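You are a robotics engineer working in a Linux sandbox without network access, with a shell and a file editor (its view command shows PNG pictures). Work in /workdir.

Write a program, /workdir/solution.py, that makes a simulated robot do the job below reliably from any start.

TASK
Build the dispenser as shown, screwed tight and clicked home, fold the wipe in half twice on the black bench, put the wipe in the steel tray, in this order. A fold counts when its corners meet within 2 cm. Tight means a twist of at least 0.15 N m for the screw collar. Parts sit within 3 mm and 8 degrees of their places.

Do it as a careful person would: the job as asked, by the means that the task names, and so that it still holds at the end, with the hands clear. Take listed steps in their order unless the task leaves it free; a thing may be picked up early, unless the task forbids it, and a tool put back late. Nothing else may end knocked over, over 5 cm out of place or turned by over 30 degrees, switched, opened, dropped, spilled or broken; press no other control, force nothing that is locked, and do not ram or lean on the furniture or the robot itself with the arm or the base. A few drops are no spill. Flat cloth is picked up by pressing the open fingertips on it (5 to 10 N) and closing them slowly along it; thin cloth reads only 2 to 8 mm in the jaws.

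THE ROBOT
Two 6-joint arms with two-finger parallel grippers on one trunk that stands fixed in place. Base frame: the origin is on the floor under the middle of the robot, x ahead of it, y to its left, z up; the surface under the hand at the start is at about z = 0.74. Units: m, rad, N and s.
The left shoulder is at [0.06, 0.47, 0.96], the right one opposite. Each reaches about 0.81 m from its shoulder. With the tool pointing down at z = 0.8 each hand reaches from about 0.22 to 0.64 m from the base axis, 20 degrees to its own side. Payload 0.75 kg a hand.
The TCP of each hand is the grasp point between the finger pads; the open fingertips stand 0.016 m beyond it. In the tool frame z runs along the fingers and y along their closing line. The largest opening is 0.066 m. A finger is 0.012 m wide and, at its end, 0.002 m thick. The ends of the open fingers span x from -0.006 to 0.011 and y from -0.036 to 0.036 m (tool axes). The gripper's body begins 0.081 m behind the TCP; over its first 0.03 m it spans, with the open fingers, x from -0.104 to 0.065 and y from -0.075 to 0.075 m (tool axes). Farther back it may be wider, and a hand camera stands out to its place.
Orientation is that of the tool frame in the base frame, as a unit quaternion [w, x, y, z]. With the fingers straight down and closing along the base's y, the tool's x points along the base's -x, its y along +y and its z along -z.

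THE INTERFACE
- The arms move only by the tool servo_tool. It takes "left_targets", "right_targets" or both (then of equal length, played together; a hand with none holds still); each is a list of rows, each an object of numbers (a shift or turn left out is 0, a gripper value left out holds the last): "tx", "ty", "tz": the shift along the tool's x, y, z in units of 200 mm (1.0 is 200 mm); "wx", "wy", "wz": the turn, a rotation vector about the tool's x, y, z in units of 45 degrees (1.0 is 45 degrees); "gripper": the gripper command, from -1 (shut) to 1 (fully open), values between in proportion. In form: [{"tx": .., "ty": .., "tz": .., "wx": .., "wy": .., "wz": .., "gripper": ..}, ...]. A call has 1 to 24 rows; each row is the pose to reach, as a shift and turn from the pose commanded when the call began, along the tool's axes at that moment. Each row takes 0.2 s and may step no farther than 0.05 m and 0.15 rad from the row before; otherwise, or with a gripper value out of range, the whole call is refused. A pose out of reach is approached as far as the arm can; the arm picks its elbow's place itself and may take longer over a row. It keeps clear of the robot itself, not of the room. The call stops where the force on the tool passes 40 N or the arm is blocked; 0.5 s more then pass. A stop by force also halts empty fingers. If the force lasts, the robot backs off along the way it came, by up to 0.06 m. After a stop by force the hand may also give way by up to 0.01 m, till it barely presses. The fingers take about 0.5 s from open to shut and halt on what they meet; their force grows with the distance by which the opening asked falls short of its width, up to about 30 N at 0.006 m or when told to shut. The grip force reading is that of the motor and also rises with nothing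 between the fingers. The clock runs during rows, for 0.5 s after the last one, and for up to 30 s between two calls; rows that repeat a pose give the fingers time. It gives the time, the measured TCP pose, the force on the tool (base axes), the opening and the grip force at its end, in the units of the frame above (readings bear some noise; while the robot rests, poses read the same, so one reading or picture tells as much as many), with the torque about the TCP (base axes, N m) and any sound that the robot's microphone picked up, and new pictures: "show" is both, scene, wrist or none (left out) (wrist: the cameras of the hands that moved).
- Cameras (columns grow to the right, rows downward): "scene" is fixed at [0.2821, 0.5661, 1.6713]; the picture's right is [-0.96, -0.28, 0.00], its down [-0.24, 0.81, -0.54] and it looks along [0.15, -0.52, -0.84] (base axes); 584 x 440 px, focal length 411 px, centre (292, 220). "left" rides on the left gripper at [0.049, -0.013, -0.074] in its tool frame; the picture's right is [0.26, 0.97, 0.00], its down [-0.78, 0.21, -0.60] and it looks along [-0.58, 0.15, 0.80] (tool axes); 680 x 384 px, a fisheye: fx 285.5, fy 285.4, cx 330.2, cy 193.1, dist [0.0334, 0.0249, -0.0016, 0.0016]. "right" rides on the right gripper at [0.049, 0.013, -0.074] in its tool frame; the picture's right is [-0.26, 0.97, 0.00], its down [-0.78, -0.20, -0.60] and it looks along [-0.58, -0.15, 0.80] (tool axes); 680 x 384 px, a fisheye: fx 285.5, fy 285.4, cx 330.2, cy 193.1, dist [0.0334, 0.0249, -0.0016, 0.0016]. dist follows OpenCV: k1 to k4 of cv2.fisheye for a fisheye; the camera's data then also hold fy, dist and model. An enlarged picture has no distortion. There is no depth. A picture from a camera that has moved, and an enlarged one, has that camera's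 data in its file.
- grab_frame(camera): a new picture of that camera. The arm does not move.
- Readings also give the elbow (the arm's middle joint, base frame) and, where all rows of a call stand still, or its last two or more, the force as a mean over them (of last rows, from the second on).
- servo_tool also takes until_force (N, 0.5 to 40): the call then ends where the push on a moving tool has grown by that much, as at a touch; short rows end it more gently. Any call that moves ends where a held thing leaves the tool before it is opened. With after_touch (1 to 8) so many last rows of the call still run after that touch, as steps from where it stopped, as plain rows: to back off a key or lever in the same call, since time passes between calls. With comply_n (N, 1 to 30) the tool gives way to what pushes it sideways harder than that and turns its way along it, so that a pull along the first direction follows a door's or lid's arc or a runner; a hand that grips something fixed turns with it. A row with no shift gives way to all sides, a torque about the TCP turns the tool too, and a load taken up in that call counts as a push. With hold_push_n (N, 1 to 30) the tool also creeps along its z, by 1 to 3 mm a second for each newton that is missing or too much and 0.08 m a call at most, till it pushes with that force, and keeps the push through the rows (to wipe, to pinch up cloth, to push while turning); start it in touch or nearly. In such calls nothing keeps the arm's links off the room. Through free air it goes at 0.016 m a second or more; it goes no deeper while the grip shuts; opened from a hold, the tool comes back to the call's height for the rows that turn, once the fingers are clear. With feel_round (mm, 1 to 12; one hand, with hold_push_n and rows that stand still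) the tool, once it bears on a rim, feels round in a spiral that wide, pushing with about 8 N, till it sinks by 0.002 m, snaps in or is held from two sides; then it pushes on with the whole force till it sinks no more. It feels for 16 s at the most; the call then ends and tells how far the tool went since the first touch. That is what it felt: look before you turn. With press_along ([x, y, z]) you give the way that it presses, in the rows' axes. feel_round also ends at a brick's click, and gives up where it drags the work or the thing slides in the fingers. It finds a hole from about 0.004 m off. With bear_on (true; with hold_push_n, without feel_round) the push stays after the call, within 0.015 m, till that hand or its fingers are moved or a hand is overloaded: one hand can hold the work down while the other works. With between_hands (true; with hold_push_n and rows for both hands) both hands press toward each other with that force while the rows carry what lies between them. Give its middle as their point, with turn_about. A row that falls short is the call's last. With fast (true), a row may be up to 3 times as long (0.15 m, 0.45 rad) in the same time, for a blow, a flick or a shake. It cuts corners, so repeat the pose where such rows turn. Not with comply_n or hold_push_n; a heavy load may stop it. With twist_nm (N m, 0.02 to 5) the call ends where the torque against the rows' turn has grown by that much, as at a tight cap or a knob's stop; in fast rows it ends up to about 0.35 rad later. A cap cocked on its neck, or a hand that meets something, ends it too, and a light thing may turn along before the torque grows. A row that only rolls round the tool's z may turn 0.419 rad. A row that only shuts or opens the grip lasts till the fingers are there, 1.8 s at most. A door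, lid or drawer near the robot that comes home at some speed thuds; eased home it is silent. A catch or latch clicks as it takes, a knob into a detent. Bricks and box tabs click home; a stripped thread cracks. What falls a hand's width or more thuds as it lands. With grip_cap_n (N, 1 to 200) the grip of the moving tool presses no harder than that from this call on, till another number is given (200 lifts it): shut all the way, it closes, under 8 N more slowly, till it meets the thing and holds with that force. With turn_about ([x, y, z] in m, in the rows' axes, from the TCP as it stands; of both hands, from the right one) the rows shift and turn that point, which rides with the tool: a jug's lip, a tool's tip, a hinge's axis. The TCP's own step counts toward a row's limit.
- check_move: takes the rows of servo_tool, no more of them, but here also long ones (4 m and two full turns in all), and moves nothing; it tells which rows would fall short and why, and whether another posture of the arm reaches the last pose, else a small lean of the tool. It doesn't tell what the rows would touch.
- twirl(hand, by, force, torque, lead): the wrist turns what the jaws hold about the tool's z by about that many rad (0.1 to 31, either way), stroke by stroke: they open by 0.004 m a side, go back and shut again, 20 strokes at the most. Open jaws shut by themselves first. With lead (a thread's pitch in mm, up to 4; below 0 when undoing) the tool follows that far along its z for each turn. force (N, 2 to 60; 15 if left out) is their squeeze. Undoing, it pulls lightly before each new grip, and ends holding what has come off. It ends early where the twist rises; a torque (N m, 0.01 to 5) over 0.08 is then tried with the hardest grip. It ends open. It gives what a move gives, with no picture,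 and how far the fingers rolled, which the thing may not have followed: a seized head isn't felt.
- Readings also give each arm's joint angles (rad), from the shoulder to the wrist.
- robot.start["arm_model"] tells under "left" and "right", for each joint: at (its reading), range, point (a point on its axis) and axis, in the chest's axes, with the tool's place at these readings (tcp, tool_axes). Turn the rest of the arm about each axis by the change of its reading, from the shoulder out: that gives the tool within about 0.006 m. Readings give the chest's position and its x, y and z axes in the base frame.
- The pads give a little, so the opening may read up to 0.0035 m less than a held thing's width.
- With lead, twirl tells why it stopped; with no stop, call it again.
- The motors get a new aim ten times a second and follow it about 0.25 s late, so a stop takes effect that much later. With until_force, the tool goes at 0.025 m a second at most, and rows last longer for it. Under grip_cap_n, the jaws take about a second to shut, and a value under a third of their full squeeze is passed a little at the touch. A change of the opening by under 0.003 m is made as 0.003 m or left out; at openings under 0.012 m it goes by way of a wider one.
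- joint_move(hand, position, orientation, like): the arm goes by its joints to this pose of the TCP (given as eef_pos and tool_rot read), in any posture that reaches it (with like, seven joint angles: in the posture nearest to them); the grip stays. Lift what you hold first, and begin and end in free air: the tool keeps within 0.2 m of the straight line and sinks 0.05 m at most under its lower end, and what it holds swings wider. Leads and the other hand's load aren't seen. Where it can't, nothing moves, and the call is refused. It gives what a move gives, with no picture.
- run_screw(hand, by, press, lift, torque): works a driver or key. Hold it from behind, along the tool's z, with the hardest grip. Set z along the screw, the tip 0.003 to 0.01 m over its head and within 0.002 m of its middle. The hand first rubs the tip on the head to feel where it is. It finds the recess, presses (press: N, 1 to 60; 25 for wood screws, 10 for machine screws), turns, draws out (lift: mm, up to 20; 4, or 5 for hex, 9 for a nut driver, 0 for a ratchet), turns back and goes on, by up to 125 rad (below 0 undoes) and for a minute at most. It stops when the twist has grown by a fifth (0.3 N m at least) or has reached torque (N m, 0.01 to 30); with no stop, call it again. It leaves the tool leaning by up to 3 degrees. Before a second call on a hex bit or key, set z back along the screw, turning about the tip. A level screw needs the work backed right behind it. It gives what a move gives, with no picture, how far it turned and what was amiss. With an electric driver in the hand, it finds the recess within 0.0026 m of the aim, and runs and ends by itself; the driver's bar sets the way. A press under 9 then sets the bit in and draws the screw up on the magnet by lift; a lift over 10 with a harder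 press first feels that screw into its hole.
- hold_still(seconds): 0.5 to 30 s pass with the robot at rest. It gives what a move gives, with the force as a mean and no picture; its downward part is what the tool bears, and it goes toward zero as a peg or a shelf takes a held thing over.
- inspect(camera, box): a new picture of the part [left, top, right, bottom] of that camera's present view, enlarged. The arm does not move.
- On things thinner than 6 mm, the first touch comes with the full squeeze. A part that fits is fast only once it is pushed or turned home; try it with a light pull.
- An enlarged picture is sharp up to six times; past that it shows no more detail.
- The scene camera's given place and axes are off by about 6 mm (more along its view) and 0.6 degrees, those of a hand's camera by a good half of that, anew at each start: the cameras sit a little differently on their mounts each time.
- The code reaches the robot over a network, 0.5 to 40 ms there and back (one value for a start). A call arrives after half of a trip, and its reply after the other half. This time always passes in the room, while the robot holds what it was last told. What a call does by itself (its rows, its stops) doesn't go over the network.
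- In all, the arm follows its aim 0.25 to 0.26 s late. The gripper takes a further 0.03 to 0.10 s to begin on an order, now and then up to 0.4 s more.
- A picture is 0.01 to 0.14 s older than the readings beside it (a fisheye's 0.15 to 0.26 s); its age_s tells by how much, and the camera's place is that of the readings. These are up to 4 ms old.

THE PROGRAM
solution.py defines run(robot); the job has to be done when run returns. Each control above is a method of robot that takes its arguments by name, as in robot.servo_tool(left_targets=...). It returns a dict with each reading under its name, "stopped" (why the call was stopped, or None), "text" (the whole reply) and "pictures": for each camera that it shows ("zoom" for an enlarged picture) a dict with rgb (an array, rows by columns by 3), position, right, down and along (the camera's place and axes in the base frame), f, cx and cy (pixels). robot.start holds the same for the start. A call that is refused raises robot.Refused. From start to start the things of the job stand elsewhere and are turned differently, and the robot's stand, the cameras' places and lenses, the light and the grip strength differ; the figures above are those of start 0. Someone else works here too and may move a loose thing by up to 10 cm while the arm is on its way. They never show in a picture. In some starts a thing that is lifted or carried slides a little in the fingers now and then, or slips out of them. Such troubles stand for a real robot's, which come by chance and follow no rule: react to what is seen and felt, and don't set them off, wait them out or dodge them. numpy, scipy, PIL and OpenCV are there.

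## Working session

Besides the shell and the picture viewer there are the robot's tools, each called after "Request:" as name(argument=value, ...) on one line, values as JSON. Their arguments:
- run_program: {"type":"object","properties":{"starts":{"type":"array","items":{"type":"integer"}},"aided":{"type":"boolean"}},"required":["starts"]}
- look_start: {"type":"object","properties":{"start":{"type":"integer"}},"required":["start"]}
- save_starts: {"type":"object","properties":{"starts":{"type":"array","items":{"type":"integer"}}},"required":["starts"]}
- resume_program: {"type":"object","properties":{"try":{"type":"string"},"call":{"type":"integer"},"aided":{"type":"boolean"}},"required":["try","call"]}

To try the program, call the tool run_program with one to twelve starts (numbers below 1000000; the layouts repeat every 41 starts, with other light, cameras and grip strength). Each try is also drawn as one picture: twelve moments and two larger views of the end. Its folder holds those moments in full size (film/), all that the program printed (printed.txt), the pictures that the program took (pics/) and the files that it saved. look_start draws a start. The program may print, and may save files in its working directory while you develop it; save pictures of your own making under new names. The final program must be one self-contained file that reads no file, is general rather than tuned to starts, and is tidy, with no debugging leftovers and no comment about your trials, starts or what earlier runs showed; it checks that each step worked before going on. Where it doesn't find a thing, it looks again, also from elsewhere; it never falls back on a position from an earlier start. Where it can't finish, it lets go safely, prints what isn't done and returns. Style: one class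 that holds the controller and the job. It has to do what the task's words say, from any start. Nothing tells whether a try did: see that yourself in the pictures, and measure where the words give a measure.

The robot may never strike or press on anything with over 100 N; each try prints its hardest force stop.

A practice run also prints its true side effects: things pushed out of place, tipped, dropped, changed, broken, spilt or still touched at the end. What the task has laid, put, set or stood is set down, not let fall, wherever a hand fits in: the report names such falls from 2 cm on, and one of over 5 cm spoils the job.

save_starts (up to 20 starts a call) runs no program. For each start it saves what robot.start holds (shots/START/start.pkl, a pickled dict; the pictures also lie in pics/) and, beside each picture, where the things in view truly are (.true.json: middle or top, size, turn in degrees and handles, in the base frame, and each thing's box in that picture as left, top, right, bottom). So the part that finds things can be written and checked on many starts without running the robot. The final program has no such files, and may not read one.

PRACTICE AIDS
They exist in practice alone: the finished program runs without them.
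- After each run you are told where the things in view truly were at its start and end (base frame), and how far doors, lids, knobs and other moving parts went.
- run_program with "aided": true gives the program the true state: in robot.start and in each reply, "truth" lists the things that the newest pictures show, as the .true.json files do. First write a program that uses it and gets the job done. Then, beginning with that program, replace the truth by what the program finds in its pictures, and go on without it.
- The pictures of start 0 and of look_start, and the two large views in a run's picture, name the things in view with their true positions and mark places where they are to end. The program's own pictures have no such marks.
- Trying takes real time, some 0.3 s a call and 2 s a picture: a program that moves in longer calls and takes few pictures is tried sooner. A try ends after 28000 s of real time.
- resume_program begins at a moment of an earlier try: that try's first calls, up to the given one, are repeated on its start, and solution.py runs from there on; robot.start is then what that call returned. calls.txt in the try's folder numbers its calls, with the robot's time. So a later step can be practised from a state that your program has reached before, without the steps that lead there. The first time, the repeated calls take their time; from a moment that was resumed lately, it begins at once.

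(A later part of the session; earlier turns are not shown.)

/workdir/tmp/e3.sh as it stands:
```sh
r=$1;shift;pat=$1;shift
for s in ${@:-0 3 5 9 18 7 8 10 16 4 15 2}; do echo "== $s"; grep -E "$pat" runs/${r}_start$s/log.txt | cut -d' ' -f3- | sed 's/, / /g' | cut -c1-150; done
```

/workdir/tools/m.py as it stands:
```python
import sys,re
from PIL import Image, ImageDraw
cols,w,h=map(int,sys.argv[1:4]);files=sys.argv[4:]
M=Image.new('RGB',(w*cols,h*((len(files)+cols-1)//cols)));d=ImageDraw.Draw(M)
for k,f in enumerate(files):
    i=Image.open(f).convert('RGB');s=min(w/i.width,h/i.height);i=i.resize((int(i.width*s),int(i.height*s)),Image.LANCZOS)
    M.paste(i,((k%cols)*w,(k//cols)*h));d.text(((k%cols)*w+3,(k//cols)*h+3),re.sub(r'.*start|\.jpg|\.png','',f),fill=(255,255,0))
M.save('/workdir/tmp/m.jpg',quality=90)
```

```bash
cd /workdir && cat dev/cloth14.py dev/spy.py dev/cloth_util.py dev/util.py | cut -c1-220; cat src/00_head.py
```

```text
LIST=[0,3,5,9,18,7,8,10,16,4,15,2]
def fmt(P):return ' '.join('('+' '.join(str(int(round(v))) for v in p*1000)+')' for p in P)
def truth(j):
    j.robot.inspect(camera='scene',box=[0.,0.,584.,440.]);j.calls+=1
def layers(j,tag):
    P=apply(inverse(j.C),(j.own+j.gauge)[j.ids]);j.note('STACK',j.phase,tag,fmt(np.vstack([P[0],P[1:]-P[0]])),'max',round(1000*norm(P[:,None]-P).max()));return P
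base_probe=Cloth.probe
def probe2(j,name,tag,arms=()):
    if tag=='touch':truth(j);layers(j,tag)
    elif tag=='slid':j.hand(arms[0],tag);layers(j,tag)
    elif tag=='leg' and j.phase==2 or tag=='held' and j.phase!=3:pass
    else:base_probe(j,name,tag,arms)
Cloth.probe=probe2
def peer(j,tag):
    s=j.peering(j.C,j.arms);j.make_way(s.arm,j.C);j.travel(s.arm,j.tiptoe(s.point,s.yaw,s.lean),OPENING)
    v=j.look(s.arm,apply(j.C,[(-0.02,-0.02,0),(0.06,-0.01,0),(-0.01,0.06,0),(0.05,0.05,0.01)]))
    cv2.imwrite('t%02d_peer.jpg'%j.n,(v.rgb/v.arm.balance).round().clip(0,255).astype(np.uint8)[...,::-1],[1,98])
    pickle.dump(dict(view={**vars(v),'arm':v.arm.name,'rgb':None},balance=v.arm.balance,tool=j.tool(v.arm),C=j.C,own=(j.own+j.gauge)[j.ids],phase=j.phase,tag=tag),open('t%02d.pkl'%j.n,'wb'));j.n+=1
    return layers(j,tag+' #%d c%.0f'%(j.n-1,s.cost))[:,:2]
def centre(j,C,ids):
    j.ids=ids;j.C=shifted(C,((j.own+j.gauge)[ids[0]]-C[:3,3])*[1,1,0])
def square1(j,C,ids,k):
    centre(j,C,ids);layers(j,'laid')
    j.stroke(j.C,(0.052,0.052),(0.041,0.041),(0.004,0.004),(0.0,0.04)[k%2])
    P=peer(j,'ironed');d=P[0]+0.002-P[1]
    if 0.005<norm(d)<0.05 and (P[1]-P[0]).max()>0.006:
        a=P[1]+0.02;j.stroke(j.C,P[0]+0.004,a,a+d);peer(j,'drawn')
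def square2(j,tries,P):
    for n in range(tries):
        lo,up=P[:2].max(0),P[2:].max(0);p=P[2:].mean(0)-P[:2].mean(0)
        if norm(P[:,None]-P).max()<0.01 or norm(P[:,None]-P).max()>0.07:return
        free=P[2:].min(0)-lo;over=P[:2].min(0)-up
        if free.max()>0.007:
            i=free.argmax();pin=lo+0.012;pin[i]=lo[i]+0.003
            if over.max()>0.007:
                i=over.argmax();a=up+0.02;a[i]=up[i]+0.005;d=-p;tag='ears'
            else:a=up+0.018;d=P[:2].mean(0)-P[3];tag='pull'
        elif over.max()>0.007:
            i=over.argmax();a=up+0.012;a[i]=up[i]+0.005;d=-p;pin=a+unit(unit(d)+[0.5,0.5])*0.066;tag='push'
        elif (P[3]-P[:3].max(0)).max()>0.007:
            lo=P[:3].max(0);i=(P[3]-lo).argmax();pin=lo+0.012;pin[i]=lo[i]+0.003;a=P[3]+0.018;d=P[:3].mean(0)-P[3];tag='outer'
        else:return
        if max(norm(a-pin),norm(a+d-pin))>0.069:a=pin+unit(a-pin)*0.067
        j.stroke(j.C,pin,a,a+d);P=peer(j,tag)
def aim(j,routes,reach):
    DispenserJob.aim_at_corners(j,routes,reach)
    if j.phase==2:
        s=routes[0].target[:3,:2]@j.under*[1,1,0]
        if reach>0.04:s=s-routes[0].target[:3,0]*j.under[0]
        for r in routes:r.target=shifted(r.target,s)
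Cloth.aim_at_corners=aim
def main(j,robot):
    L,R=j.arms;j.robot=Spy(robot,j);j.begin();k=LIST.index(j.layout);j.map_room();j.under=np.array([(0.028,-0.025),(0.032,0.004),(-0.015,0)][k%3]);FIRST_FOLD.drift=0.01
    FIRST_FOLD.legs[-1][0][-1]=(0.022,0.014,0.02,0,0,0,2);SECOND_FOLD.legs[2]=([(0.115,0.016,0.067,0.55,0.4,0.7,1)],0.02,0.04)
    j.phase=1;p=j.plan_first_fold(j.wipe);j.note('PLAN',p.cost,j.mm(p.result))
    a,b=[int(np.argmin(norm(j.own-r.source[:3,3]))) for r in p.routes];order=[(2*a-b)%4,a,b,(2*b-a)%4]
    j.bring(p);j.wipe=p.result
    for r,ids in zip(p.routes,(order[:2],order[:1:-1])):square1(j,r.target,ids,k)
    j.phase=2;j.find_wipe();gaps(j,'fold1');j.note('OUTLINE',j.mm(j.wipe))
    p=j.plan_second_fold(j.wipe,1500);j.note('PLAN',p.cost)
    order=order if min(norm(j.own[b]-r.source[:3,3]) for r in p.routes)<0.1 else order[::-1]
    j.bring(p);j.wipe=p.result;centre(j,p.routes[0].target,order);layers(j,'laid')
    across=0.018+j.under[1];C=shifted(j.C,j.C[:3,0]*j.under[0]*0.6)
    j.make_way(j.plan_smoothing(C,across).arm,C);j.smooth(C,across,0.08)
    square2(j,2,peer(j,'smooth'))
    j.phase=3;j.find_wipe();gaps(j,'fold2');j.note('OUTLINE',j.mm(j.wipe));centre(j,j.corner(j.wipe,0,1),order);layers(j,'before')
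    p=j.plan_laying(j.wipe,600);j.note('PLAN',p.cost);j.bring(p);j.wipe=p.result
    centre(j,shifted(j.corner(j.wipe,0,1),Z*0.004),order);peer(j,'tray')
    j.park(R);gaps(j,'end')
class Spy:
    def __init__(s,robot,job):s.r=robot;s.j=job;s.start=robot.start;s.Refused=robot.Refused
    def __getattr__(s,name):
        def f(**a):
            r=getattr(s.r,name)(**a)
            for w in r.get('truth',None) or []:
                if w['name']=='wipe' and r.get('pictures'):s.j.own=np.array(w['own_corners']);s.j.wc=np.array(w['centre']);s.j.hull=np.array(w['corners'])
            return r
        return f
def rel(j,C,P):return (apply(inverse(C),np.array(P))*1000).round().astype(int).tolist()
def seen(j,route,miss):
    c=j.own+j.gauge;d=(c-route.target[:3,3]);low=d[(d[:,2]<0.02)&(norm(d)<0.1)]
    t=(low.mean(0)*[1,1,0]) if len(low) else None
    R=route.target[:3,:3]
    j.note('SEEN',route.arm.name,'vision',None if miss is None else (miss@R)[:2],'truth',*[(x@R) for x in low])
    return miss if miss is not None and (t is None or norm(miss-t)<0.012) else t if t is not None else np.zeros(3)
Cloth.seen=seen
old_probe=Cloth.probe
def probe(j,name,tag,arms=()):
    old_probe(j,name,tag,arms)
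    if name=='wipe' and tag not in('shut',):
        for r in j.routes:
            C=r.source if tag in('set','held') else r.target;tip=apply(j.tool(r.arm),TIP);c=j.own+j.gauge
            near=[p for p in c if norm(p-tip)<0.09 or norm(p-C[:3,3])<0.09]
            j.note('AT',j.phase,tag,r.arm.name[0],'tip',rel(j,C,tip),'corners',*[rel(j,C,p) for p in near],'w','%.1f'%(r.arm.width*1000))
Cloth.probe=probe
def gaps(j,tag):
    j.shot(tag,j.wc,0.17);c=j.own;j.note('GAPS',tag,[round(1000*norm((c[a]-c[b]))) for a in range(4) for b in range(a)])
LIST=[0,3,5,9,18,7,8,10,12,4,15,2]
class Cloth(Dev):
    def shot(self,tag,c=None,size=0.2):
        c=self.wc if c is None else c
        w=self.snap(tag,np.array(c),size).get('wipe')
        if w:self.wc=np.array(w['centre']);self.own=np.array(w['own_corners']);self.note('WIPE',tag,(self.own*1000-[0,0,740]).round().astype(int).tolist(),w['top_z'],w['lies_open'],{k:v for k,v in w.items() if k not in('
        return self.own
    def hand(self,arm,tag):
        self.calls+=1;u=self.project(self.imagine(arm,self.tool(arm)),apply(self.tool(arm),TIP))
        r=self.robot.inspect(camera=arm.name,box=[float(x) for x in(u[0]-150,max(0,u[1]-125),u[0]+150,min(384,u[1]+100))])
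        cv2.imwrite('t%02d_%s.jpg'%(self.n,tag),r['pictures']['zoom']['rgb'][...,::-1]);self.n+=1
        for w in r.get('truth',[]):
            if w['name']=='wipe':self.wc=np.array(w['centre']);self.own=np.array(w['own_corners']);self.note('WIPE',tag,(self.own*1000-[0,0,740]).round().astype(int).tolist(),w['top_z'],w['lies_open'],'#%d'%(self.n-1))
    def mm(self,p):return ((np.array(p)-self.gauge)*1000-[0,0,740]).round().astype(int).tolist()
    def begin(self):
        w=[t for t in self.robot.start['truth'] if t['name']=='wipe'][0];self.wc=np.array(w['centre']);own=self.own=np.array(w['own_corners'])
        c=CACHE.get(tuple(np.round(self.scene0['position'],3).tolist()))
        if c:
            self.layout=c['start']
            for arm,v in zip(self.arms,c['arms']):arm.errors,arm.sag,arm.play=map(np.array,v);arm.unsure=True
            for k,T in c['places'].items():self.set_place(k,np.array(T),FORMS[k.split()[0]])
            self.park(self.right);self.park(self.left)
        else:self.layout=-1;self.survey();self.save('survey')
        self.wipe=np.array([self.places[f'corner {i}'].pose[:3,3] for i in range(4)]);self.wipe[:,2]=BENCH
        self.gauge=(self.wipe.mean(0)-own.mean(0))*[1,1,0];self.note('GAUGE',self.gauge)
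    def probe(self,name,tag,arms=()):
        if name!='wipe':return Dev.probe(self,name,tag)
        self.note('TIPS',tag,self.mm([apply(self.tool(a),TIP) for a in self.arms]),'WIDTH',*[round(a.width*1000,1) and '%.1f'%(a.width*1000) for a in self.arms])
        if tag in('set','shut'):return
        for a in arms:self.hand(a,tag)
        if not arms:self.shot(tag,self.wc,0.17)
    def show_cloth(self,tag,views,centre,reach,cell,points):
        counts=np.full(2,4*int(reach/cell/2));origin=centre[:2]-(counts-1)*cell/2
        m=np.zeros(counts,np.uint8);m[tuple(np.round((points[:,:2]-origin)/cell).astype(int).T)]=1
        ims=[]
        for v in views:
            im,w=self.chart(v,origin,cell,counts,BENCH+0.003);im=(im*np.where(w>0,1,0.4)[...,None]).clip(0,255).astype(np.uint8)[...,::-1].copy()
            cv2.drawContours(im,cv2.findContours(m,cv2.RETR_LIST,cv2.CHAIN_APPROX_NONE)[0],-1,(0,0,255),1);ims.append(im[::-1,::-1])
        cv2.imwrite('t%02d_%s.jpg'%(self.n,tag),np.hstack(ims))
        pickle.dump(dict(views=[{**vars(v),'arm':v.arm.name,'smooth':None,'rgb':cv2.imencode('.jpg',(v.rgb/v.arm.balance).round().clip(0,255).astype(np.uint8),[1,96])[1]} for v in views],centre=centre,reach=reach,cell=ce
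def run(robot):
    j=Cloth(robot)
    try:main(j,robot)
    except Exception:j.note(traceback.format_exc());print(traceback.format_exc()[-200:])
import pickle,time,traceback
np.set_printoptions(precision=4,suppress=True,linewidth=200)
NAMES=dict(bottle='dispenser bottle',pump='dispenser pump',sleeve='travel lock sleeve',collar='screw collar',dish='pump dish',cover='dust cover',wipe='wipe',tray='steel tray',stand='pump stand')
KNOWN=('clock','left_','right_','chest','stops so far','left joints allow','right joints allow')
class Dev(DispenserJob):
    n=0;calls=0;clock=0;snaps=True
    def __init__(self,robot):
        DispenserJob.__init__(self,robot);self.scene0={k:v for k,v in robot.start['pictures']['scene'].items() if k!='rgb'}
    def call(self,control,**a):
        r=DispenserJob.call(self,control,**a);self.clock=r['clock'];self.calls+=1
        x=[l for l in r['text'].split('\n') if l and not l.startswith(KNOWN)]
        if x:self.note('  !!',control,' | '.join(x))
        return r
    def look(self,*a,**k):
        self.calls+=1;return DispenserJob.look(self,*a,**k)
    def note(self,*w):
        def f(x):
            if isinstance(x,np.ndarray) and x.dtype.kind=='f':return str(np.round(x*1000,1) if abs(x).max()<0.3 else np.round(x,3))
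            if isinstance(x,float):return '%.4f'%x
            if isinstance(x,(tuple,list)):return '('+' '.join(map(f,x))+')'
            return str(x)
        open('log.txt','a').write('%d %.0fs '%(self.calls,self.clock)+' '.join(map(f,w))+'\n')
    def trace(self,tag,view,form,fit,guess,others=()):
        self.note(tag,'sup %.2f n %d'%(fit.support,fit.count),offset(guess,fit.pose,form.middle),'at',apply(fit.pose,form.middle),'#%d'%self.n)
        im=view.rgb[...,::-1].clip(0,255).astype(np.uint8).copy();e=self.edges(view,form,fit.pose,others)
        for p in self.project(view,apply(fit.pose,e.points)):cv2.circle(im,tuple(np.round(p*16).astype(int).tolist()),22,(255,0,255),-1,cv2.LINE_AA,4)
        cv2.imwrite('t%02d_%s.jpg'%(self.n,tag.replace(' ','_')),im)
        pickle.dump(dict(view={**vars(view),'arm':view.arm.name,'smooth':None,'rgb':cv2.imencode('.jpg',view.rgb.clip(0,255).astype(np.uint8),[1,96])[1]},errors=view.arm.errors.copy(),guess=guess,fit=vars(fit),others=[([
    def snap(self,tag,c,size):
        sc=self.scene0;C=self.given_pose(sc);self.calls+=1
        d=apply(inverse(C),c);u=np.clip(sc['cx']+sc['f']*d[0]/d[2],20,564);v=np.clip(sc['cy']+sc['f']*d[1]/d[2],20,420);h=size/d[2]*sc['f']
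        r=self.robot.inspect(camera='scene',box=[float(x) for x in(max(0,u-h*1.33),max(0,v-h),min(584,u+h*1.33),min(440,v+h))])
        cv2.imwrite('t%02d_%s.jpg'%(self.n,tag),r['pictures']['zoom']['rgb'][...,::-1]);self.n+=1
        return {k:t for t in r.get('truth',[]) for k in NAMES if NAMES[k]==t['name']}
    def probe(self,name,tag):
        if tag=='slipped':
            T=self.snap(name+'_'+tag,self.tool(self.left)[:3,3],0.15);self.note('TRUTH slipped',self.tool(self.left)[:3,3],T.get(name));return
        if name in('bottle','pump') and tag!='done':return
        T=self.snap(name+'_'+tag,self.places['nest'].pose[:3,3]+Z*0.085,0.075)
        if 'bottle' in T:
            b=np.array(T['bottle']['centre']);self.note('TRUTH',name,tag,'bottle',b,T['bottle']['tilt'],T['bottle']['yaw'],*[(k,np.array(T[k]['centre'])-b,T[k]['tilt'],T[k]['yaw']) for k in STEPS if k in T and k in('pump
    def save(self,tag):
        keep={k:v for k,v in vars(self).items() if k!='robot'}
        class P(pickle.Pickler):
            def persistent_id(s,o):
                if isinstance(o,Record):
                    for k in FORMS:
                        if FORMS[k] is o:return k
        P(open('state_%s.pkl'%tag,'wb')).dump(keep);self.note('SAVED',tag)
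    @classmethod
    def load(cls,robot,data):
        import io
        class U(pickle.Unpickler):
            def persistent_load(s,k):return FORMS[k]
        j=cls.__new__(cls);vars(j).update(U(io.BytesIO(data)).load());j.robot=robot;return j
"""Build the alcohol dispenser, fold the wipe twice and lay it in the steel tray.

Poses are 4 x 4 matrices in the base frame; units are m, rad and N.
"""
from types import SimpleNamespace as Record

import cv2
import numpy as np
from scipy import ndimage
from scipy.spatial import ConvexHull, cKDTree
from scipy.spatial.transform import Rotation

X, Y, Z = np.eye(3)
BENCH = 0.74                # height of the bench top
FINGERTIP = 0.016           # how far the fingertips stand beyond the TCP
OPENING = 0.066             # largest opening of the jaws
PARTS_AREA = (0.50, 0.27), (0.31, 0.37)     # middle and half sizes of where things are looked for
WIPE_AREA = (0.48, -0.08), (0.20, 0.28)
TRAY_AREA = (0.48, -0.38), (0.20, 0.24)
LEAFLET_AREA = (0.82, 0.15), (0.16, 0.30)
STATIONS = {    # where the hands look from: x, y, z, yaw, lean and the azimuth of the lean
    'left': [(0.36, 0.24, 0.98, 0.0, 0.2, 3.1), (0.42, 0.12, 0.97, 0.9, 0.3, -1.6), (0.52, 0.32, 0.96, 1.3, 0.35, -0.3),
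             (0.55, 0.46, 0.97, 0.1, 0.2, 3.1), (0.34, 0.50, 0.97, -0.4, 0.35, 2.8), (0.33, 0.35, 0.96, -1.6, 0.25, 1.6),
             (0.56, 0.33, 0.95, -2.1, 0.35, 0.3), (0.47, 0.13, 0.98, -0.6, 0.1, -0.6), (0.44, 0.38, 0.98, 0.0, 0.1, 3.1)],
    'right': [(0.42, -0.35, 0.98, -0.9, 0.2, 2.2), (0.42, -0.42, 0.98, 0.6, 0.25, -2.2),
              (0.52, -0.22, 0.97, 1.7, 0.3, -0.5), (0.36, -0.12, 1.0, 1.2, 0.25, -2.4),
              (0.40, -0.06, 1.0, 0.0, 0.15, 2.5), (0.50, -0.05, 0.96, -1.2, 0.35, 1.2)]}
ROW_KEYS = ('tx', 'ty', 'tz', 'wx', 'wy', 'wz')


def unit(v):
    v = np.asarray(v, float)
    return v / np.maximum(np.linalg.norm(v, axis=-1, keepdims=True), 1e-12)


def norm(v):
    return np.linalg.norm(v, axis=-1)


def wrap(angle, period=2 * np.pi):
    return (angle + period / 2) % period - period / 2


def heading(angle):
    return np.stack([np.cos(angle), np.sin(angle), 0.0 * angle], axis=-1)


def azimuth(v):
    return np.arctan2(v[..., 1], v[..., 0])


def turn(vector):
    """Rotation matrix of a rotation vector."""
    return cv2.Rodrigues(np.asarray(vector, float))[0]


def turn_vector(matrix):
    return Rotation.from_matrix(matrix).as_rotvec()


def angle_between(A, B):
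    return np.arccos(np.clip((np.sum(A[:3, :3] * B[:3, :3]) - 1) / 2, -1, 1))


def pose(position=(0, 0, 0), rotation=np.eye(3)):
    T = np.eye(4)
    T[:3, :3], T[:3, 3] = rotation, position
    return T


def inverse(T):
    return pose(-T[:3, :3].T @ T[:3, 3], T[:3, :3].T)


def apply(T, points):
    return np.asarray(points) @ T[:3, :3].T + T[:3, 3]


def shifted(T, shift):
    moved = T.copy()
    moved[..., :3, 3] += shift
    return moved


def turned(T, vector, centre=None):
    """The pose turned by a rotation vector (base axes) about a point, by default its own origin."""
    centre = T[:3, 3] if centre is None else centre
    R = turn(vector)
    return pose(centre + R @ (T[:3, 3] - centre), R @ T[:3, :3])


def offset(A, B, point=(0, 0, 0)):
    """How far a point that rides with a pose shifts, and how far the pose turns, from A to B."""
    return np.r_[apply(B, point) - apply(A, point), turn_vector(B[:3, :3] @ A[:3, :3].T)]


def swing(a, b):
    """Shortest rotation vector that takes direction a to direction b."""
    axis = np.cross(a, b)
    return unit(axis) * np.arctan2(norm(axis), np.dot(a, b))


def downward(yaw, lean=0.0, toward=0.0):
    """Tool axes with the fingers down, turned by yaw, the fingers then leant toward an azimuth."""
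    return turn(np.cross(heading(toward), Z) * lean) @ turn(Z * yaw) @ np.diag([-1.0, 1.0, -1.0])
```

```bash
cd /workdir && bash tmp/e3.sh 032 "STACK|GAPS" | cut -c1-130
```

```text
== 0
STACK 1 laid (0 0 1) (10 3 1) max 10
STACK 1 touch (3 1 1) (3 1 4) max 5
STACK 1 slid (-36 -23 1) (1 2 3) max 4
STACK 1 ironed #11 c0 (-40 -23 1) (-1 4 2) max 4
STACK 1 laid (0 0 1) (8 10 1) max 13
STACK 1 touch (0 1 1) (10 10 5) max 15
STACK 1 slid (-30 -23 1) (8 11 4) max 14
STACK 1 ironed #13 c0 (-30 -23 1) (7 8 4) max 12
STACK 1 touch (-31 -21 0) (4 6 1) max 7
STACK 1 slid (-27 -16 0) (3 4 1) max 5
STACK 1 drawn #15 c0 (-28 -20 1) (3 4 1) max 5
GAPS fold1 (289 293 5 3 291 296)
STACK 2 laid (0 0 1) (1 1 1) (52 -23 29) (42 -22 29) max 64
STACK 2 smooth #26 c0 (9 -4 1) (0 1 2) (30 -32 11) (29 -22 7) max 45
STACK 2 touch (10 -4 1) (-1 2 1) (29 -31 0) (29 -22 3) max 45
STACK 2 slid (-14 25 1) (29 -22 0) (24 -32 6) (26 -24 9) max 41
STACK 2 ears #28 c0 (-15 22 1) (10 -10 0) (21 -31 10) (23 -24 8) max 39
STACK 2 touch (-15 22 1) (11 -9 0) (21 -31 2) (22 -23 5) max 38
STACK 2 slid (-29 51 1) (19 -29 0) (12 -32 4) (19 -29 9) max 36
STACK 2 ears #30 c0 (-30 45 1) (10 -14 0) (15 -34 8) (17 -28 7) max 38
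GAPS fold2 (22 17 6 16 37 33)
STACK 3 before (0 0 1) (14 -8 0) (26 -25 8) (26 -19 7) max 37
STACK 3 tray #39 c0 (0 0 1) (1 1 2) (31 -24 9) (31 -22 9) max 41
GAPS end (38 37 2 2 39 38)
== 3
STACK 1 laid (0 0 1) (8 2 5) max 10
STACK 1 touch (3 1 1) (-2 5 3) max 6
STACK 1 slid (4 3 1) (-7 9 0) max 11
STACK 1 ironed #11 c0 (3 3 1) (-7 9 0) max 11
STACK 1 touch (4 1 0) (-6 9 6) max 13
STACK 1 slid (12 -2 1) (-9 14 4) max 17
STACK 1 drawn #13 c0 (12 -2 1) (-7 10 4) max 13
STACK 1 laid (0 0 1) (11 4 3) max 12
STACK 1 touch (1 -1 1) (11 4 2) max 12
STACK 1 slid (5 4 1) (8 4 2) max 10
STACK 1 ironed #15 c0 (8 0 1) (7 5 2) max 9
STACK 1 touch (8 1 1) (8 4 4) max 9
STACK 1 slid (8 1 0) (8 6 5) max 11
STACK 1 drawn #17 c0 (7 0 1) (8 6 3) max 10
GAPS fold1 (284 290 10 13 294 300)
STACK 2 laid (0 0 1) (4 -1 5) (36 10 16) (52 12 32) max 62
STACK 2 smooth #28 c0 (9 -2 1) (2 0 5) (32 8 2) (28 9 5) max 33
STACK 2 touch (10 -1 0) (2 -1 1) (32 8 2) (28 8 3) max 33
STACK 2 slid (-8 -2 1) (2 -1 6) (32 5 1) (34 8 4) max 35
STACK 2 pull #30 c0 (-11 -2 1) (2 -1 2) (33 5 2) (33 7 11) max 35
STACK 2 touch (-11 -1 0) (2 -1 1) (33 6 2) (32 6 9) max 33
STACK 2 slid (-41 2 1) (2 -1 5) (34 0 1) (39 -2 7) max 40
STACK 2 pull #32 c0 (-42 3 1) (2 -1 3) (35 1 2) (35 -2 12) max 37
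GAPS fold2 (33 35 11 4 35 37)
STACK 3 before (0 0 1) (2 -1 3) (34 5 2) (35 2 12) max 37
STACK 3 tray #41 c1 (0 0 1) (-1 7 3) (35 5 1) (38 -3 7) max 41
GAPS end (37 39 10 8 38 39)
== 5
STACK 1 laid (0 0 1) (0 8 3) max 9
STACK 1 touch (1 -1 1) (-8 9 9) max 15
STACK 1 slid (-34 -25 1) (-9 9 5) max 13
STACK 1 ironed #11 c0 (-35 -25 1) (-6 7 5) max 10
STACK 1 touch (-34 -25 0) (-12 14 2) max 18
STACK 1 slid (-51 -65 1) (48 -1 6) max 48
STACK 1 drawn #13 c0 (-51 -65 1) (46 -4 3) max 46
STACK 1 laid (0 0 1) (5 5 1) max 7
STACK 1 touch (0 0 1) (5 5 1) max 7
STACK 1 slid (-21 -19 1) (-2 5 1) max 5
STACK 1 ironed #15 c0 (-21 -19 1) (-2 5 2) max 5
GAPS fold1 (292 296 5 31 281 285)
STACK 2 laid (0 0 1) (-16 -3 2) (-20 0 13) (-3 16 40) max 44
STACK 2 smooth #26 c0 (5 5 1) (-16 -6 0) (-20 -4 3) (-19 1 6) max 21
GAPS fold2 (6 9 6 18 22 20)
STACK 3 before (0 0 1) (-17 1 0) (-21 5 3) (-18 8 6) max 22
STACK 3 tray #35 c0 (0 0 1) (-3 -5 2) (-6 3 5) (1 2 8) max 10
GAPS end (8 11 8 7 8 8)
== 9
STACK 1 laid (0 0 1) (19 -1 4) max 19
STACK 1 touch (5 -2 1) (25 -1 10) max 27
STACK 1 slid (6 0 1) (30 2 5) max 30
STACK 1 ironed #11 c0 (4 1 1) (30 1 2) max 30
STACK 1 touch (5 1 0) (30 1 1) max 30
STACK 1 slid (8 2 0) (14 4 18) max 23
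STACK 1 drawn #13 c0 (-20 3 1) (31 -2 3) max 31
STACK 1 laid (0 0 1) (11 11 1) max 16
STACK 1 touch (0 0 1) (11 11 2) max 16
STACK 1 slid (2 3 1) (10 11 1) max 15
STACK 1 ironed #15 c0 (2 3 1) (9 12 1) max 15
STACK 1 touch (1 4 0) (8 12 4) max 16
STACK 1 slid (1 8 0) (6 9 4) max 12
STACK 1 drawn #17 c0 (-1 4 1) (4 7 1) max 8
GAPS fold1 (293 301 8 30 289 296)
STACK 2 laid (0 0 1) (-2 31 1) (54 -72 27) (87 -76 28) max 141
STACK 2 smooth #28 c0 (3 2 1) (-6 26 -1) (41 -79 0) (41 -85 11) max 122
GAPS fold2 (113 119 12 27 87 93)
STACK 3 before (0 0 1) (6 24 -1) (2 -85 0) (0 -90 11) max 115
== 18
STACK 1 laid (0 0 1) (5 7 2) max 9
STACK 1 touch (1 0 1) (-8 10 5) max 14
STACK 1 slid (-37 -28 1) (-5 7 7) max 11
STACK 1 ironed #11 c0 (-40 -27 1) (-6 8 7) max 12
STACK 1 touch (-39 -28 0) (-6 10 7) max 14
STACK 1 slid (-33 -32 1) (-6 13 8) max 16
STACK 1 drawn #13 c0 (-32 -34 1) (-8 8 4) max 12
STACK 1 laid (0 0 1) (15 4 1) max 16
STACK 1 touch (1 1 1) (13 2 1) max 13
STACK 1 slid (-22 -18 1) (4 0 3) max 5
STACK 1 ironed #15 c0 (-24 -18 1) (2 2 1) max 3
GAPS fold1 (294 296 3 11 299 301)
STACK 2 laid (0 0 1) (4 -9 2) (32 -8 19) (49 -6 24) max 55
STACK 2 smooth #26 c0 (4 4 1) (2 -8 1) (30 -11 8) (40 -10 8) max 42
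STACK 2 touch (3 5 0) (6 -10 4) (30 -11 4) (40 -10 3) max 42
STACK 2 slid (-20 14 1) (34 -16 1) (41 -12 14) (41 -12 12) max 44
STACK 2 pull #28 c0 (-24 14 1) (15 -15 4) (31 -13 15) (35 -11 13) max 39
STACK 2 touch (-24 14 1) (9 -13 0) (27 -14 4) (34 -12 5) max 37
STACK 2 slid (-40 25 1) (6 -14 0) (27 -19 0) (30 -16 4) max 34
STACK 2 pull #30 c0 (-40 25 1) (6 -16 1) (26 -18 7) (30 -15 7) max 34
GAPS fold2 (21 25 5 16 31 33)
STACK 3 before (0 0 1) (9 -15 1) (28 -13 7) (32 -10 7) max 34
STACK 3 tray #39 c0 (0 0 1) (2 -12 0) (28 -18 7) (36 -18 7) max 41
GAPS end (28 35 7 12 33 39)
== 7
STACK 1 laid (0 0 1) (11 5 1) max 12
STACK 1 touch (2 -1 1) (6 8 5) max 11
STACK 1 slid (5 2 1) (5 7 1) max 9
STACK 1 ironed #11 c0 (2 1 1) (4 8 1) max 9
STACK 1 touch (3 2 0) (5 7 3) max 9
STACK 1 slid (1 2 1) (8 12 5) max 15
STACK 1 drawn #13 c0 (0 1 1) (6 12 2) max 13
STACK 1 laid (0 0 1) (19 7 7) max 22
STACK 1 touch (0 0 1) (16 8 3) max 18
STACK 1 slid (3 5 1) (14 9 3) max 17
STACK 1 ironed #15 c1 (5 3 1) (14 9 3) max 17
STACK 1 touch (5 4 1) (13 9 6) max 17
STACK 1 slid (0 -1 0) (13 11 8) max 19
STACK 1 drawn #17 c1 (-1 1 1) (12 8 6) max 16
GAPS fold1 (281 289 16 12 291 299)
STACK 2 laid (0 0 1) (8 6 1) (-24 10 17) (-5 14 39) max 42
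STACK 2 smooth #28 c0 (0 6 1) (8 6 1) (-26 6 4) (-25 2 8) max 35
STACK 2 touch (0 7 1) (8 6 1) (-25 3 0) (-22 -3 5) max 33
STACK 2 slid (4 3 1) (8 5 1) (-18 1 3) (-8 -3 7) max 27
STACK 2 push #30 c0 (2 3 1) (7 4 1) (-21 1 3) (-10 -4 4) max 29
STACK 2 touch (-1 5 0) (7 4 1) (-20 0 1) (-9 -5 6) max 28
STACK 2 slid (7 7 0) (7 1 1) (-15 3 1) (-3 -6 4) max 22
STACK 2 push #32 c0 (5 4 1) (5 3 1) (-22 0 0) (-11 -1 4) max 28
GAPS fold2 (28 18 12 7 22 12)
STACK 3 before (0 0 1) (6 2 1) (-22 6 0) (-11 2 4) max 29
STACK 3 tray #41 c0 (0 0 2) (7 7 0) (-19 12 5) (-9 -6 3) max 26
GAPS end (26 21 20 10 22 11)
== 8
STACK 1 laid (0 0 1) (7 0 8) max 10
STACK 1 touch (1 0 1) (-3 6 10) max 12
STACK 1 slid (-40 -31 1) (-4 8 8) max 12
STACK 1 ironed #11 c0 (-39 -31 1) (-5 7 7) max 11
STACK 1 touch (-40 -31 0) (-2 7 11) max 13
STACK 1 slid (-37 -30 0) (-4 8 11) max 14
STACK 1 drawn #13 c0 (-36 -34 1) (-6 9 11) max 16
STACK 1 laid (0 0 1) (24 34 0) max 42
STACK 1 touch (1 -1 1) (24 35 0) max 42
STACK 1 slid (-39 -30 1) (29 31 0) max 42
STACK 1 ironed #15 c0 (-39 -33 1) (28 31 0) max 42
STACK 1 touch (-39 -33 0) (28 31 1) max 42
STACK 1 slid (-35 -29 0) (18 17 10) max 27
STACK 1 drawn #17 c0 (-50 -50 1) (17 28 2) max 33
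GAPS fold1 (263 291 33 13 265 294)
STACK 2 laid (0 0 1) (-8 -3 4) (29 -24 14) (53 -36 12) max 70
STACK 2 smooth #28 c0 (6 -2 1) (-8 -4 1) (16 -33 15) (27 -38 18) max 52
STACK 2 touch (6 -2 0) (-8 -4 1) (12 -35 13) (23 -43 8) max 51
STACK 2 slid (11 -1 0) (-7 -7 1) (20 -28 15) (25 -25 14) max 39
STACK 2 ears #30 c0 (9 -2 1) (-8 -6 0) (21 -32 13) (23 -33 12) max 42
STACK 2 touch (9 -2 0) (-7 -7 1) (19 -31 15) (24 -27 25) max 44
STACK 2 slid (11 0 0) (-4 -9 1) (13 -10 14) (6 -10 30) max 32
STACK 2 ears #32 c0 (7 -1 1) (-6 -8 0) (15 -36 9) (15 -34 9) max 40
GAPS fold2 (36 34 2 10 40 38)
STACK 3 before (0 0 1) (-9 -3 0) (-5 -38 9) (-4 -36 9) max 39
STACK 3 tray #41 c0 (0 0 1) (-9 1 1) (-3 -34 12) (1 -37 7) max 40
GAPS end (37 39 7 9 37 38)
== 10
STACK 1 laid (0 0 1) (10 3 2) max 10
STACK 1 touch (2 -1 1) (3 5 2) max 6
STACK 1 slid (9 3 1) (1 5 1) max 6
STACK 1 ironed #11 c0 (5 3 1) (1 5 1) max 5
STACK 1 laid (0 0 1) (17 7 1) max 18
STACK 1 touch (-1 1 1) (12 6 2) max 14
STACK 1 slid (5 5 1) (11 7 1) max 13
STACK 1 ironed #13 c0 (6 3 1) (10 7 1) max 12
STACK 1 touch (9 1 0) (9 8 1) max 12
STACK 1 slid (10 2 0) (8 7 1) max 10
STACK 1 drawn #15 c0 (10 2 1) (4 3 1) max 5
GAPS fold1 (290 294 5 6 295 299)
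STACK 2 laid (0 0 1) (1 5 2) (26 23 8) (19 16 12) max 35
STACK 2 smooth #26 c0 (7 1 1) (-3 6 1) (23 23 6) (1 28 6) max 33
STACK 2 touch (6 2 1) (-3 6 2) (23 22 1) (4 29 15) max 33
STACK 2 slid (4 -14 1) (0 11 0) (23 17 1) (11 38 15) max 43
STACK 2 pull #28 c0 (6 -18 1) (0 10 1) (23 19 6) (4 27 8) max 30
STACK 2 touch (6 -16 1) (0 10 0) (22 19 3) (3 28 9) max 30
STACK 2 slid (0 -26 1) (0 9 1) (38 24 1) (14 36 15) max 45
STACK 2 pull #30 c0 (0 -28 1) (0 5 0) (36 24 5) (8 26 10) max 44
GAPS fold2 (42 25 29 5 45 30)
STACK 3 before (0 0 1) (0 5 0) (32 27 5) (4 27 10) max 42
STACK 3 tray #39 c0 (0 0 1) (1 14 1) (37 34 2) (14 24 4) max 51
GAPS end (42 17 26 14 51 28)
== 16
STACK 1 laid (0 0 1) (10 -1 2) max 10
STACK 1 touch (-1 1 1) (12 -6 8) max 16
STACK 1 slid (-36 -25 1) (12 -6 7) max 15
STACK 1 ironed #11 c0 (-37 -24 1) (10 -7 2) max 12
STACK 1 touch (-37 -22 0) (9 -8 10) max 16
STACK 1 slid (-45 -17 1) (20 -9 8) max 24
STACK 1 drawn #13 c0 (-45 -19 1) (11 -7 8) max 15
STACK 1 laid (0 0 1) (4 13 11) max 17
STACK 1 touch (0 -1 1) (5 13 11) max 18
STACK 1 slid (-33 -29 1) (4 11 8) max 14
STACK 1 ironed #15 c0 (-34 -30 1) (5 10 7) max 13
STACK 1 touch (-30 -30 0) (5 11 10) max 16
STACK 1 slid (-31 -32 1) (9 11 11) max 18
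STACK 1 drawn #17 c0 (-31 -33 1) (4 8 6) max 11
GAPS fold1 (295 304 11 15 287 296)
STACK 2 laid (0 0 1) (-7 14 9) (-7 5 7) (5 2 18) max 20
STACK 2 smooth #28 c0 (7 -5 1) (-9 11 2) (-9 4 3) (-8 2 9) max 14
GAPS fold2 (8 12 6 14 10 12)
STACK 3 before (0 0 1) (-11 11 2) (-10 3 3) (-8 2 9) max 15
STACK 3 tray #37 c0 (0 0 1) (-13 13 3) (-7 9 3) (0 -3 8) max 21
GAPS end (7 20 14 17 11 9)
== 4
STACK 1 laid (0 0 1) (19 2 0) max 19
STACK 1 touch (1 1 1) (6 4 1) max 7
STACK 1 slid (1 0 1) (-3 10 0) max 10
STACK 1 ironed #11 c0 (1 1 1) (-4 9 0) max 10
STACK 1 touch (-1 1 0) (-4 9 5) max 11
STACK 1 slid (5 -3 1) (-7 14 2) max 16
STACK 1 drawn #13 c0 (5 -3 1) (-6 9 0) max 11
STACK 1 laid (0 0 1) (14 7 6) max 17
STACK 1 touch (1 -1 1) (13 7 6) max 16
STACK 1 slid (4 3 1) (7 8 3) max 11
STACK 1 ironed #15 c0 (4 2 1) (7 8 3) max 11
STACK 1 touch (4 3 0) (7 8 6) max 12
STACK 1 slid (7 8 0) (4 6 8) max 11
STACK 1 drawn #17 c0 (5 5 1) (4 6 5) max 9
GAPS fold1 (280 287 9 11 290 296)
STACK 2 laid (0 0 1) (5 -2 0) (51 -47 5) (56 -51 16) max 77
STACK 2 smooth #28 c0 (4 0 1) (2 0 1) (53 -47 0) (53 -52 10) max 75
GAPS fold2 (66 70 11 2 68 72)
STACK 3 before (0 0 1) (2 -1 1) (38 -56 0) (36 -60 10) max 71
STACK 3 tray #37 c0 (0 0 1) (0 7 3) (49 -48 0) (48 -50 8) max 74
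GAPS end (64 65 8 8 60 61)
== 15
STACK 1 laid (0 0 1) (21 3 5) max 22
STACK 1 touch (1 0 1) (20 3 4) max 21
STACK 1 slid (-34 -24 1) (22 -1 4) max 22
STACK 1 ironed #11 c0 (-37 -24 1) (21 -2 3) max 21
STACK 1 touch (-37 -25 0) (23 -2 7) max 24
STACK 1 slid (-33 -23 0) (16 12 23) max 31
STACK 1 drawn #13 c0 (-50 -19 1) (17 0 13) max 22
STACK 1 laid (0 0 1) (18 13 1) max 22
STACK 1 touch (1 0 1) (17 12 1) max 21
STACK 1 slid (-31 -28 1) (15 12 1) max 19
STACK 1 ironed #15 c0 (-32 -29 1) (15 12 1) max 19
STACK 1 touch (-32 -28 0) (15 12 1) max 19
STACK 1 slid (-31 -25 0) (9 5 1) max 10
STACK 1 drawn #17 c0 (-36 -28 1) (6 4 1) max 7
GAPS fold1 (291 295 7 24 288 291)
STACK 2 laid (0 0 1) (-8 21 12) (-1 60 12) (56 32 31) max 71
STACK 2 smooth #28 c0 (6 -3 2) (-11 21 9) (-5 57 4) (-6 24 7) max 57
GAPS fold2 (36 6 33 25 57 26)
STACK 3 before (0 0 2) (-9 22 9) (1 57 4) (-4 25 7) max 57
STACK 3 tray #37 c0 (0 0 10) (-17 20 -2) (-9 52 -4) (-6 17 0) max 53
GAPS end (35 11 35 24 52 17)
== 2
STACK 1 laid (0 0 1) (13 -1 3) max 14
STACK 1 touch (1 1 1) (11 -4 2) max 11
STACK 1 slid (6 5 1) (11 -4 3) max 12
STACK 1 ironed #11 c0 (3 4 1) (11 -4 1) max 11
STACK 1 touch (4 6 0) (11 -4 2) max 11
STACK 1 slid (7 7 0) (8 -4 2) max 9
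STACK 1 drawn #13 c0 (-1 7 1) (9 -5 1) max 10
STACK 1 laid (0 0 1) (9 12 5) max 16
STACK 1 touch (1 -1 1) (10 13 6) max 17
STACK 1 slid (6 1 1) (8 13 4) max 16
STACK 1 ironed #15 c0 (7 -1 1) (8 13 4) max 16
STACK 1 touch (8 -2 0) (8 13 6) max 16
STACK 1 slid (8 1 0) (6 6 6) max 10
STACK 1 drawn #17 c0 (8 -3 1) (5 8 5) max 10
GAPS fold1 (290 298 10 11 283 291)
STACK 2 laid (0 0 1) (-8 10 1) (-7 7 13) (-2 5 18) max 19
STACK 2 smooth #28 c0 (4 0 1) (-8 10 1) (-11 7 5) (-7 3 8) max 14
GAPS fold2 (6 10 7 12 14 11)
STACK 3 before (0 0 1) (-9 10 1) (-12 7 5) (-7 3 8) max 15
STACK 3 tray #37 c0 (0 0 4) (-4 12 0) (-4 14 4) (4 6 5) max 15
GAPS end (4 10 11 12 15 9)
```

```bash
cd /workdir; ls runs | sed 's/_start.*//' | uniq -c | tr '\n' ' '; for f in dev/cloth[1-9].py dev/cloth1[0-3].py; do echo "--- $f $(stat -c %y $f | cut -c12-16) $(wc -l < $f)"; done
```

```text
      1 001       1 003       3 004       1 005       3 006       1 007       1 008       1 009      12 010       4 011       4 012      12 013       2 014       1 015       2 016       6 017       6 018       6 019       5 020      12 021      12 022      12 023      12 024      12 025      12 026      12 027      12 028      12 029      12 030      12 031      12 032 --- dev/cloth1.py 10:12 53
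--- dev/cloth2.py 12:57 45
--- dev/cloth3.py 13:28 54
--- dev/cloth4.py 13:53 18
--- dev/cloth5.py 14:46 55
--- dev/cloth6.py 15:24 54
--- dev/cloth7.py 15:58 23
--- dev/cloth8.py 16:40 45
--- dev/cloth9.py 17:01 21
--- dev/cloth10.py 17:36 45
--- dev/cloth11.py 18:02 46
--- dev/cloth12.py 18:47 47
--- dev/cloth13.py 19:27 48
```

```bash
cd /workdir && ls runs/032_start3/ && grep -E "AT 2|SEEN|WIPE" runs/032_start3/log.txt | cut -c1-200 | sed -n 1,60p
```

```text
calls.txt
film
film.png
log.txt
pics
printed.txt
solution.py
t00.pkl
t00_corner.jpg
t01.pkl
t01_corner.jpg
t02_leg.jpg
t03_leg.jpg
t04_leg.jpg
t05.pkl
t05_corner.jpg
t06.pkl
t06_corner.jpg
t07_leg.jpg
t08_down.jpg
t09_laid.jpg
t10_slid.jpg
t11.pkl
t11_peer.jpg
t12_slid.jpg
t13.pkl
t13_peer.jpg
t14_slid.jpg
t15.pkl
t15_peer.jpg
t16_slid.jpg
t17.pkl
t17_peer.jpg
t18.pkl
t18_wipe.jpg
t19_fold1.jpg
t20.pkl
t20_corner.jpg
t21.pkl
t21_corner.jpg
t22.pkl
t22_corner.jpg
t23.pkl
t23_corner.jpg
t24.pkl
t24_corner.jpg
t25.pkl
t25_corner.jpg
t26_down.jpg
t27_laid.jpg
t28.pkl
t28_peer.jpg
t29_slid.jpg
t30.pkl
t30_peer.jpg
t31_slid.jpg
t32.pkl
t32_peer.jpg
t33.pkl
t33_wipe.jpg
t34_fold2.jpg
t35.pkl
t35_corner.jpg
t36_held.jpg
t37_leg.jpg
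t38_leg.jpg
t39_down.jpg
t40_laid.jpg
t41.pkl
t41_peer.jpg
t42_end.jpg
22 69s WIPE leg ((550 146 322) (290 1 320) (271 2 69) (539 137 66)) 1.0800 0.1300 {} #2
24 72s WIPE leg ((645 -20 117) (383 -162 125) (291 -26 1) (561 110 1)) 0.8810 0.6300 {} #3
26 75s WIPE leg ((606 46 58) (349 -103 65) (291 -26 1) (561 110 1)) 0.8210 0.5800 {} #4
28 76s SEEN left vision [ 0.6 10.1] truth [ 3.1 10.2  1. ]
30 77s SEEN right vision [-12.6 -10. ] truth [-14.1  -9.    1. ]
32 81s WIPE leg ((558 95 9) (302 -37 21) (289 -24 1) (561 109 1)) 0.7740 0.5300 {} #7
39 90s WIPE down ((563 95 19) (302 -35 21) (289 -24 1) (561 109 1)) 0.7750 0.5300 {} #8
42 94s WIPE laid ((563 101 6) (298 -31 4) (289 -24 1) (561 109 1)) 0.7580 0.5300 #9
52 111s WIPE slid ((550 106 1) (298 -31 4) (289 -23 1) (561 104 1)) 0.7570 0.5300 #10
64 129s WIPE slid ((552 101 5) (301 -27 4) (292 -19 1) (569 100 1)) 0.7560 0.5400 #12
76 149s WIPE slid ((557 102 5) (306 -26 3) (298 -21 1) (569 100 1)) 0.7560 0.5300 #14
89 176s WIPE slid ((558 102 5) (306 -29 5) (297 -25 0) (570 100 1)) 0.7560 0.5300 #16
105 204s WIPE fold1 ((557 102 5) (305 -29 4) (296 -25 1) (569 100 1)) 0.7560 0.5400 {} #19
125 237s AT 2 set l tip (9 10 3) corners (8 11 4) (2 4 1) w 65.9
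125 237s AT 2 set r tip (12 10 3) corners w 65.9
135 252s SEEN left vision [  8.8 -19.6] truth [ 15.2 -20.4   5. ] [  9.8 -17.5   1. ]
137 253s SEEN right vision [ 7.4 20.4] truth
140 256s SEEN left vision [17.9 -1.9] truth [ 6.2 -5.2  5. ] [ 0.3 -1.   1. ]
142 257s SEEN right vision [-2.2  4.3] truth
158 281s WIPE down ((465 77 5) (420 37 27) (415 36 29) (471 77 1)) 0.7720 0.2800 {} #26
158 281s AT 2 down l tip (33 16 20) corners (-32 -1 5) (26 12 27) (31 11 29) (-37 2 1) w 2.2
158 281s AT 2 down r tip (39 22 19) corners w 1.8
161 285s WIPE laid ((471 72 6) (448 46 17) (435 37 33) (475 73 1)) 0.7830 0.2800 #27
161 285s AT 2 laid l tip (19 -3 59) corners (-35 7 6) (-3 18 17) (12 20 33) (-39 8 1) w 24.1
161 285s AT 2 laid r tip (33 -21 59) corners w 23.8
181 325s WIPE slid ((479 79 7) (455 59 2) (455 55 5) (481 79 1)) 0.7820 0.2900 #29
192 341s WIPE slid ((510 91 6) (482 74 2) (477 74 8) (512 91 1)) 0.7810 0.2800 #31
207 365s WIPE fold2 ((511 91 4) (483 73 3) (481 76 13) (513 91 1)) 0.7810 0.2900 {} #34
216 380s WIPE held ((509 83 4) (479 65 3) (477 68 12) (509 83 1)) 0.8020 0.2400 {} #36
218 383s WIPE leg ((555 -47 4) (536 -76 3) (533 -74 12) (556 -47 1)) 0.8180 0.2200 {} #37
220 388s WIPE leg ((527 -250 8) (491 -257 6) (488 -250 12) (525 -244 5)) 0.7870 0.2600 {} #38
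222 390s WIPE down ((528 -251 8) (492 -258 6) (488 -250 12) (526 -244 5)) 0.7870 0.2600 {} #39
225 393s WIPE laid ((528 -251 8) (492 -258 6) (489 -250 12) (527 -244 5)) 0.7710 0.2800 #40
232 408s WIPE end ((528 -251 8) (492 -258 6) (489 -250 12) (527 -244 5)) 0.7710 0.2800 {} #42
```

```bash
cd /workdir && python tools/m.py 4 480 360 runs/032_start{3,10,2}/t*_{fold1,fold2}.jpg runs/032_start3/t26_down.jpg runs/032_start3/t27_laid.jpg runs/032_start3/t28_peer.jpg runs/032_start2/t26_down.jpg runs/032_start2/t27_laid.jpg runs/032_start2/t28_peer.jpg
```

```text
(no output)
```

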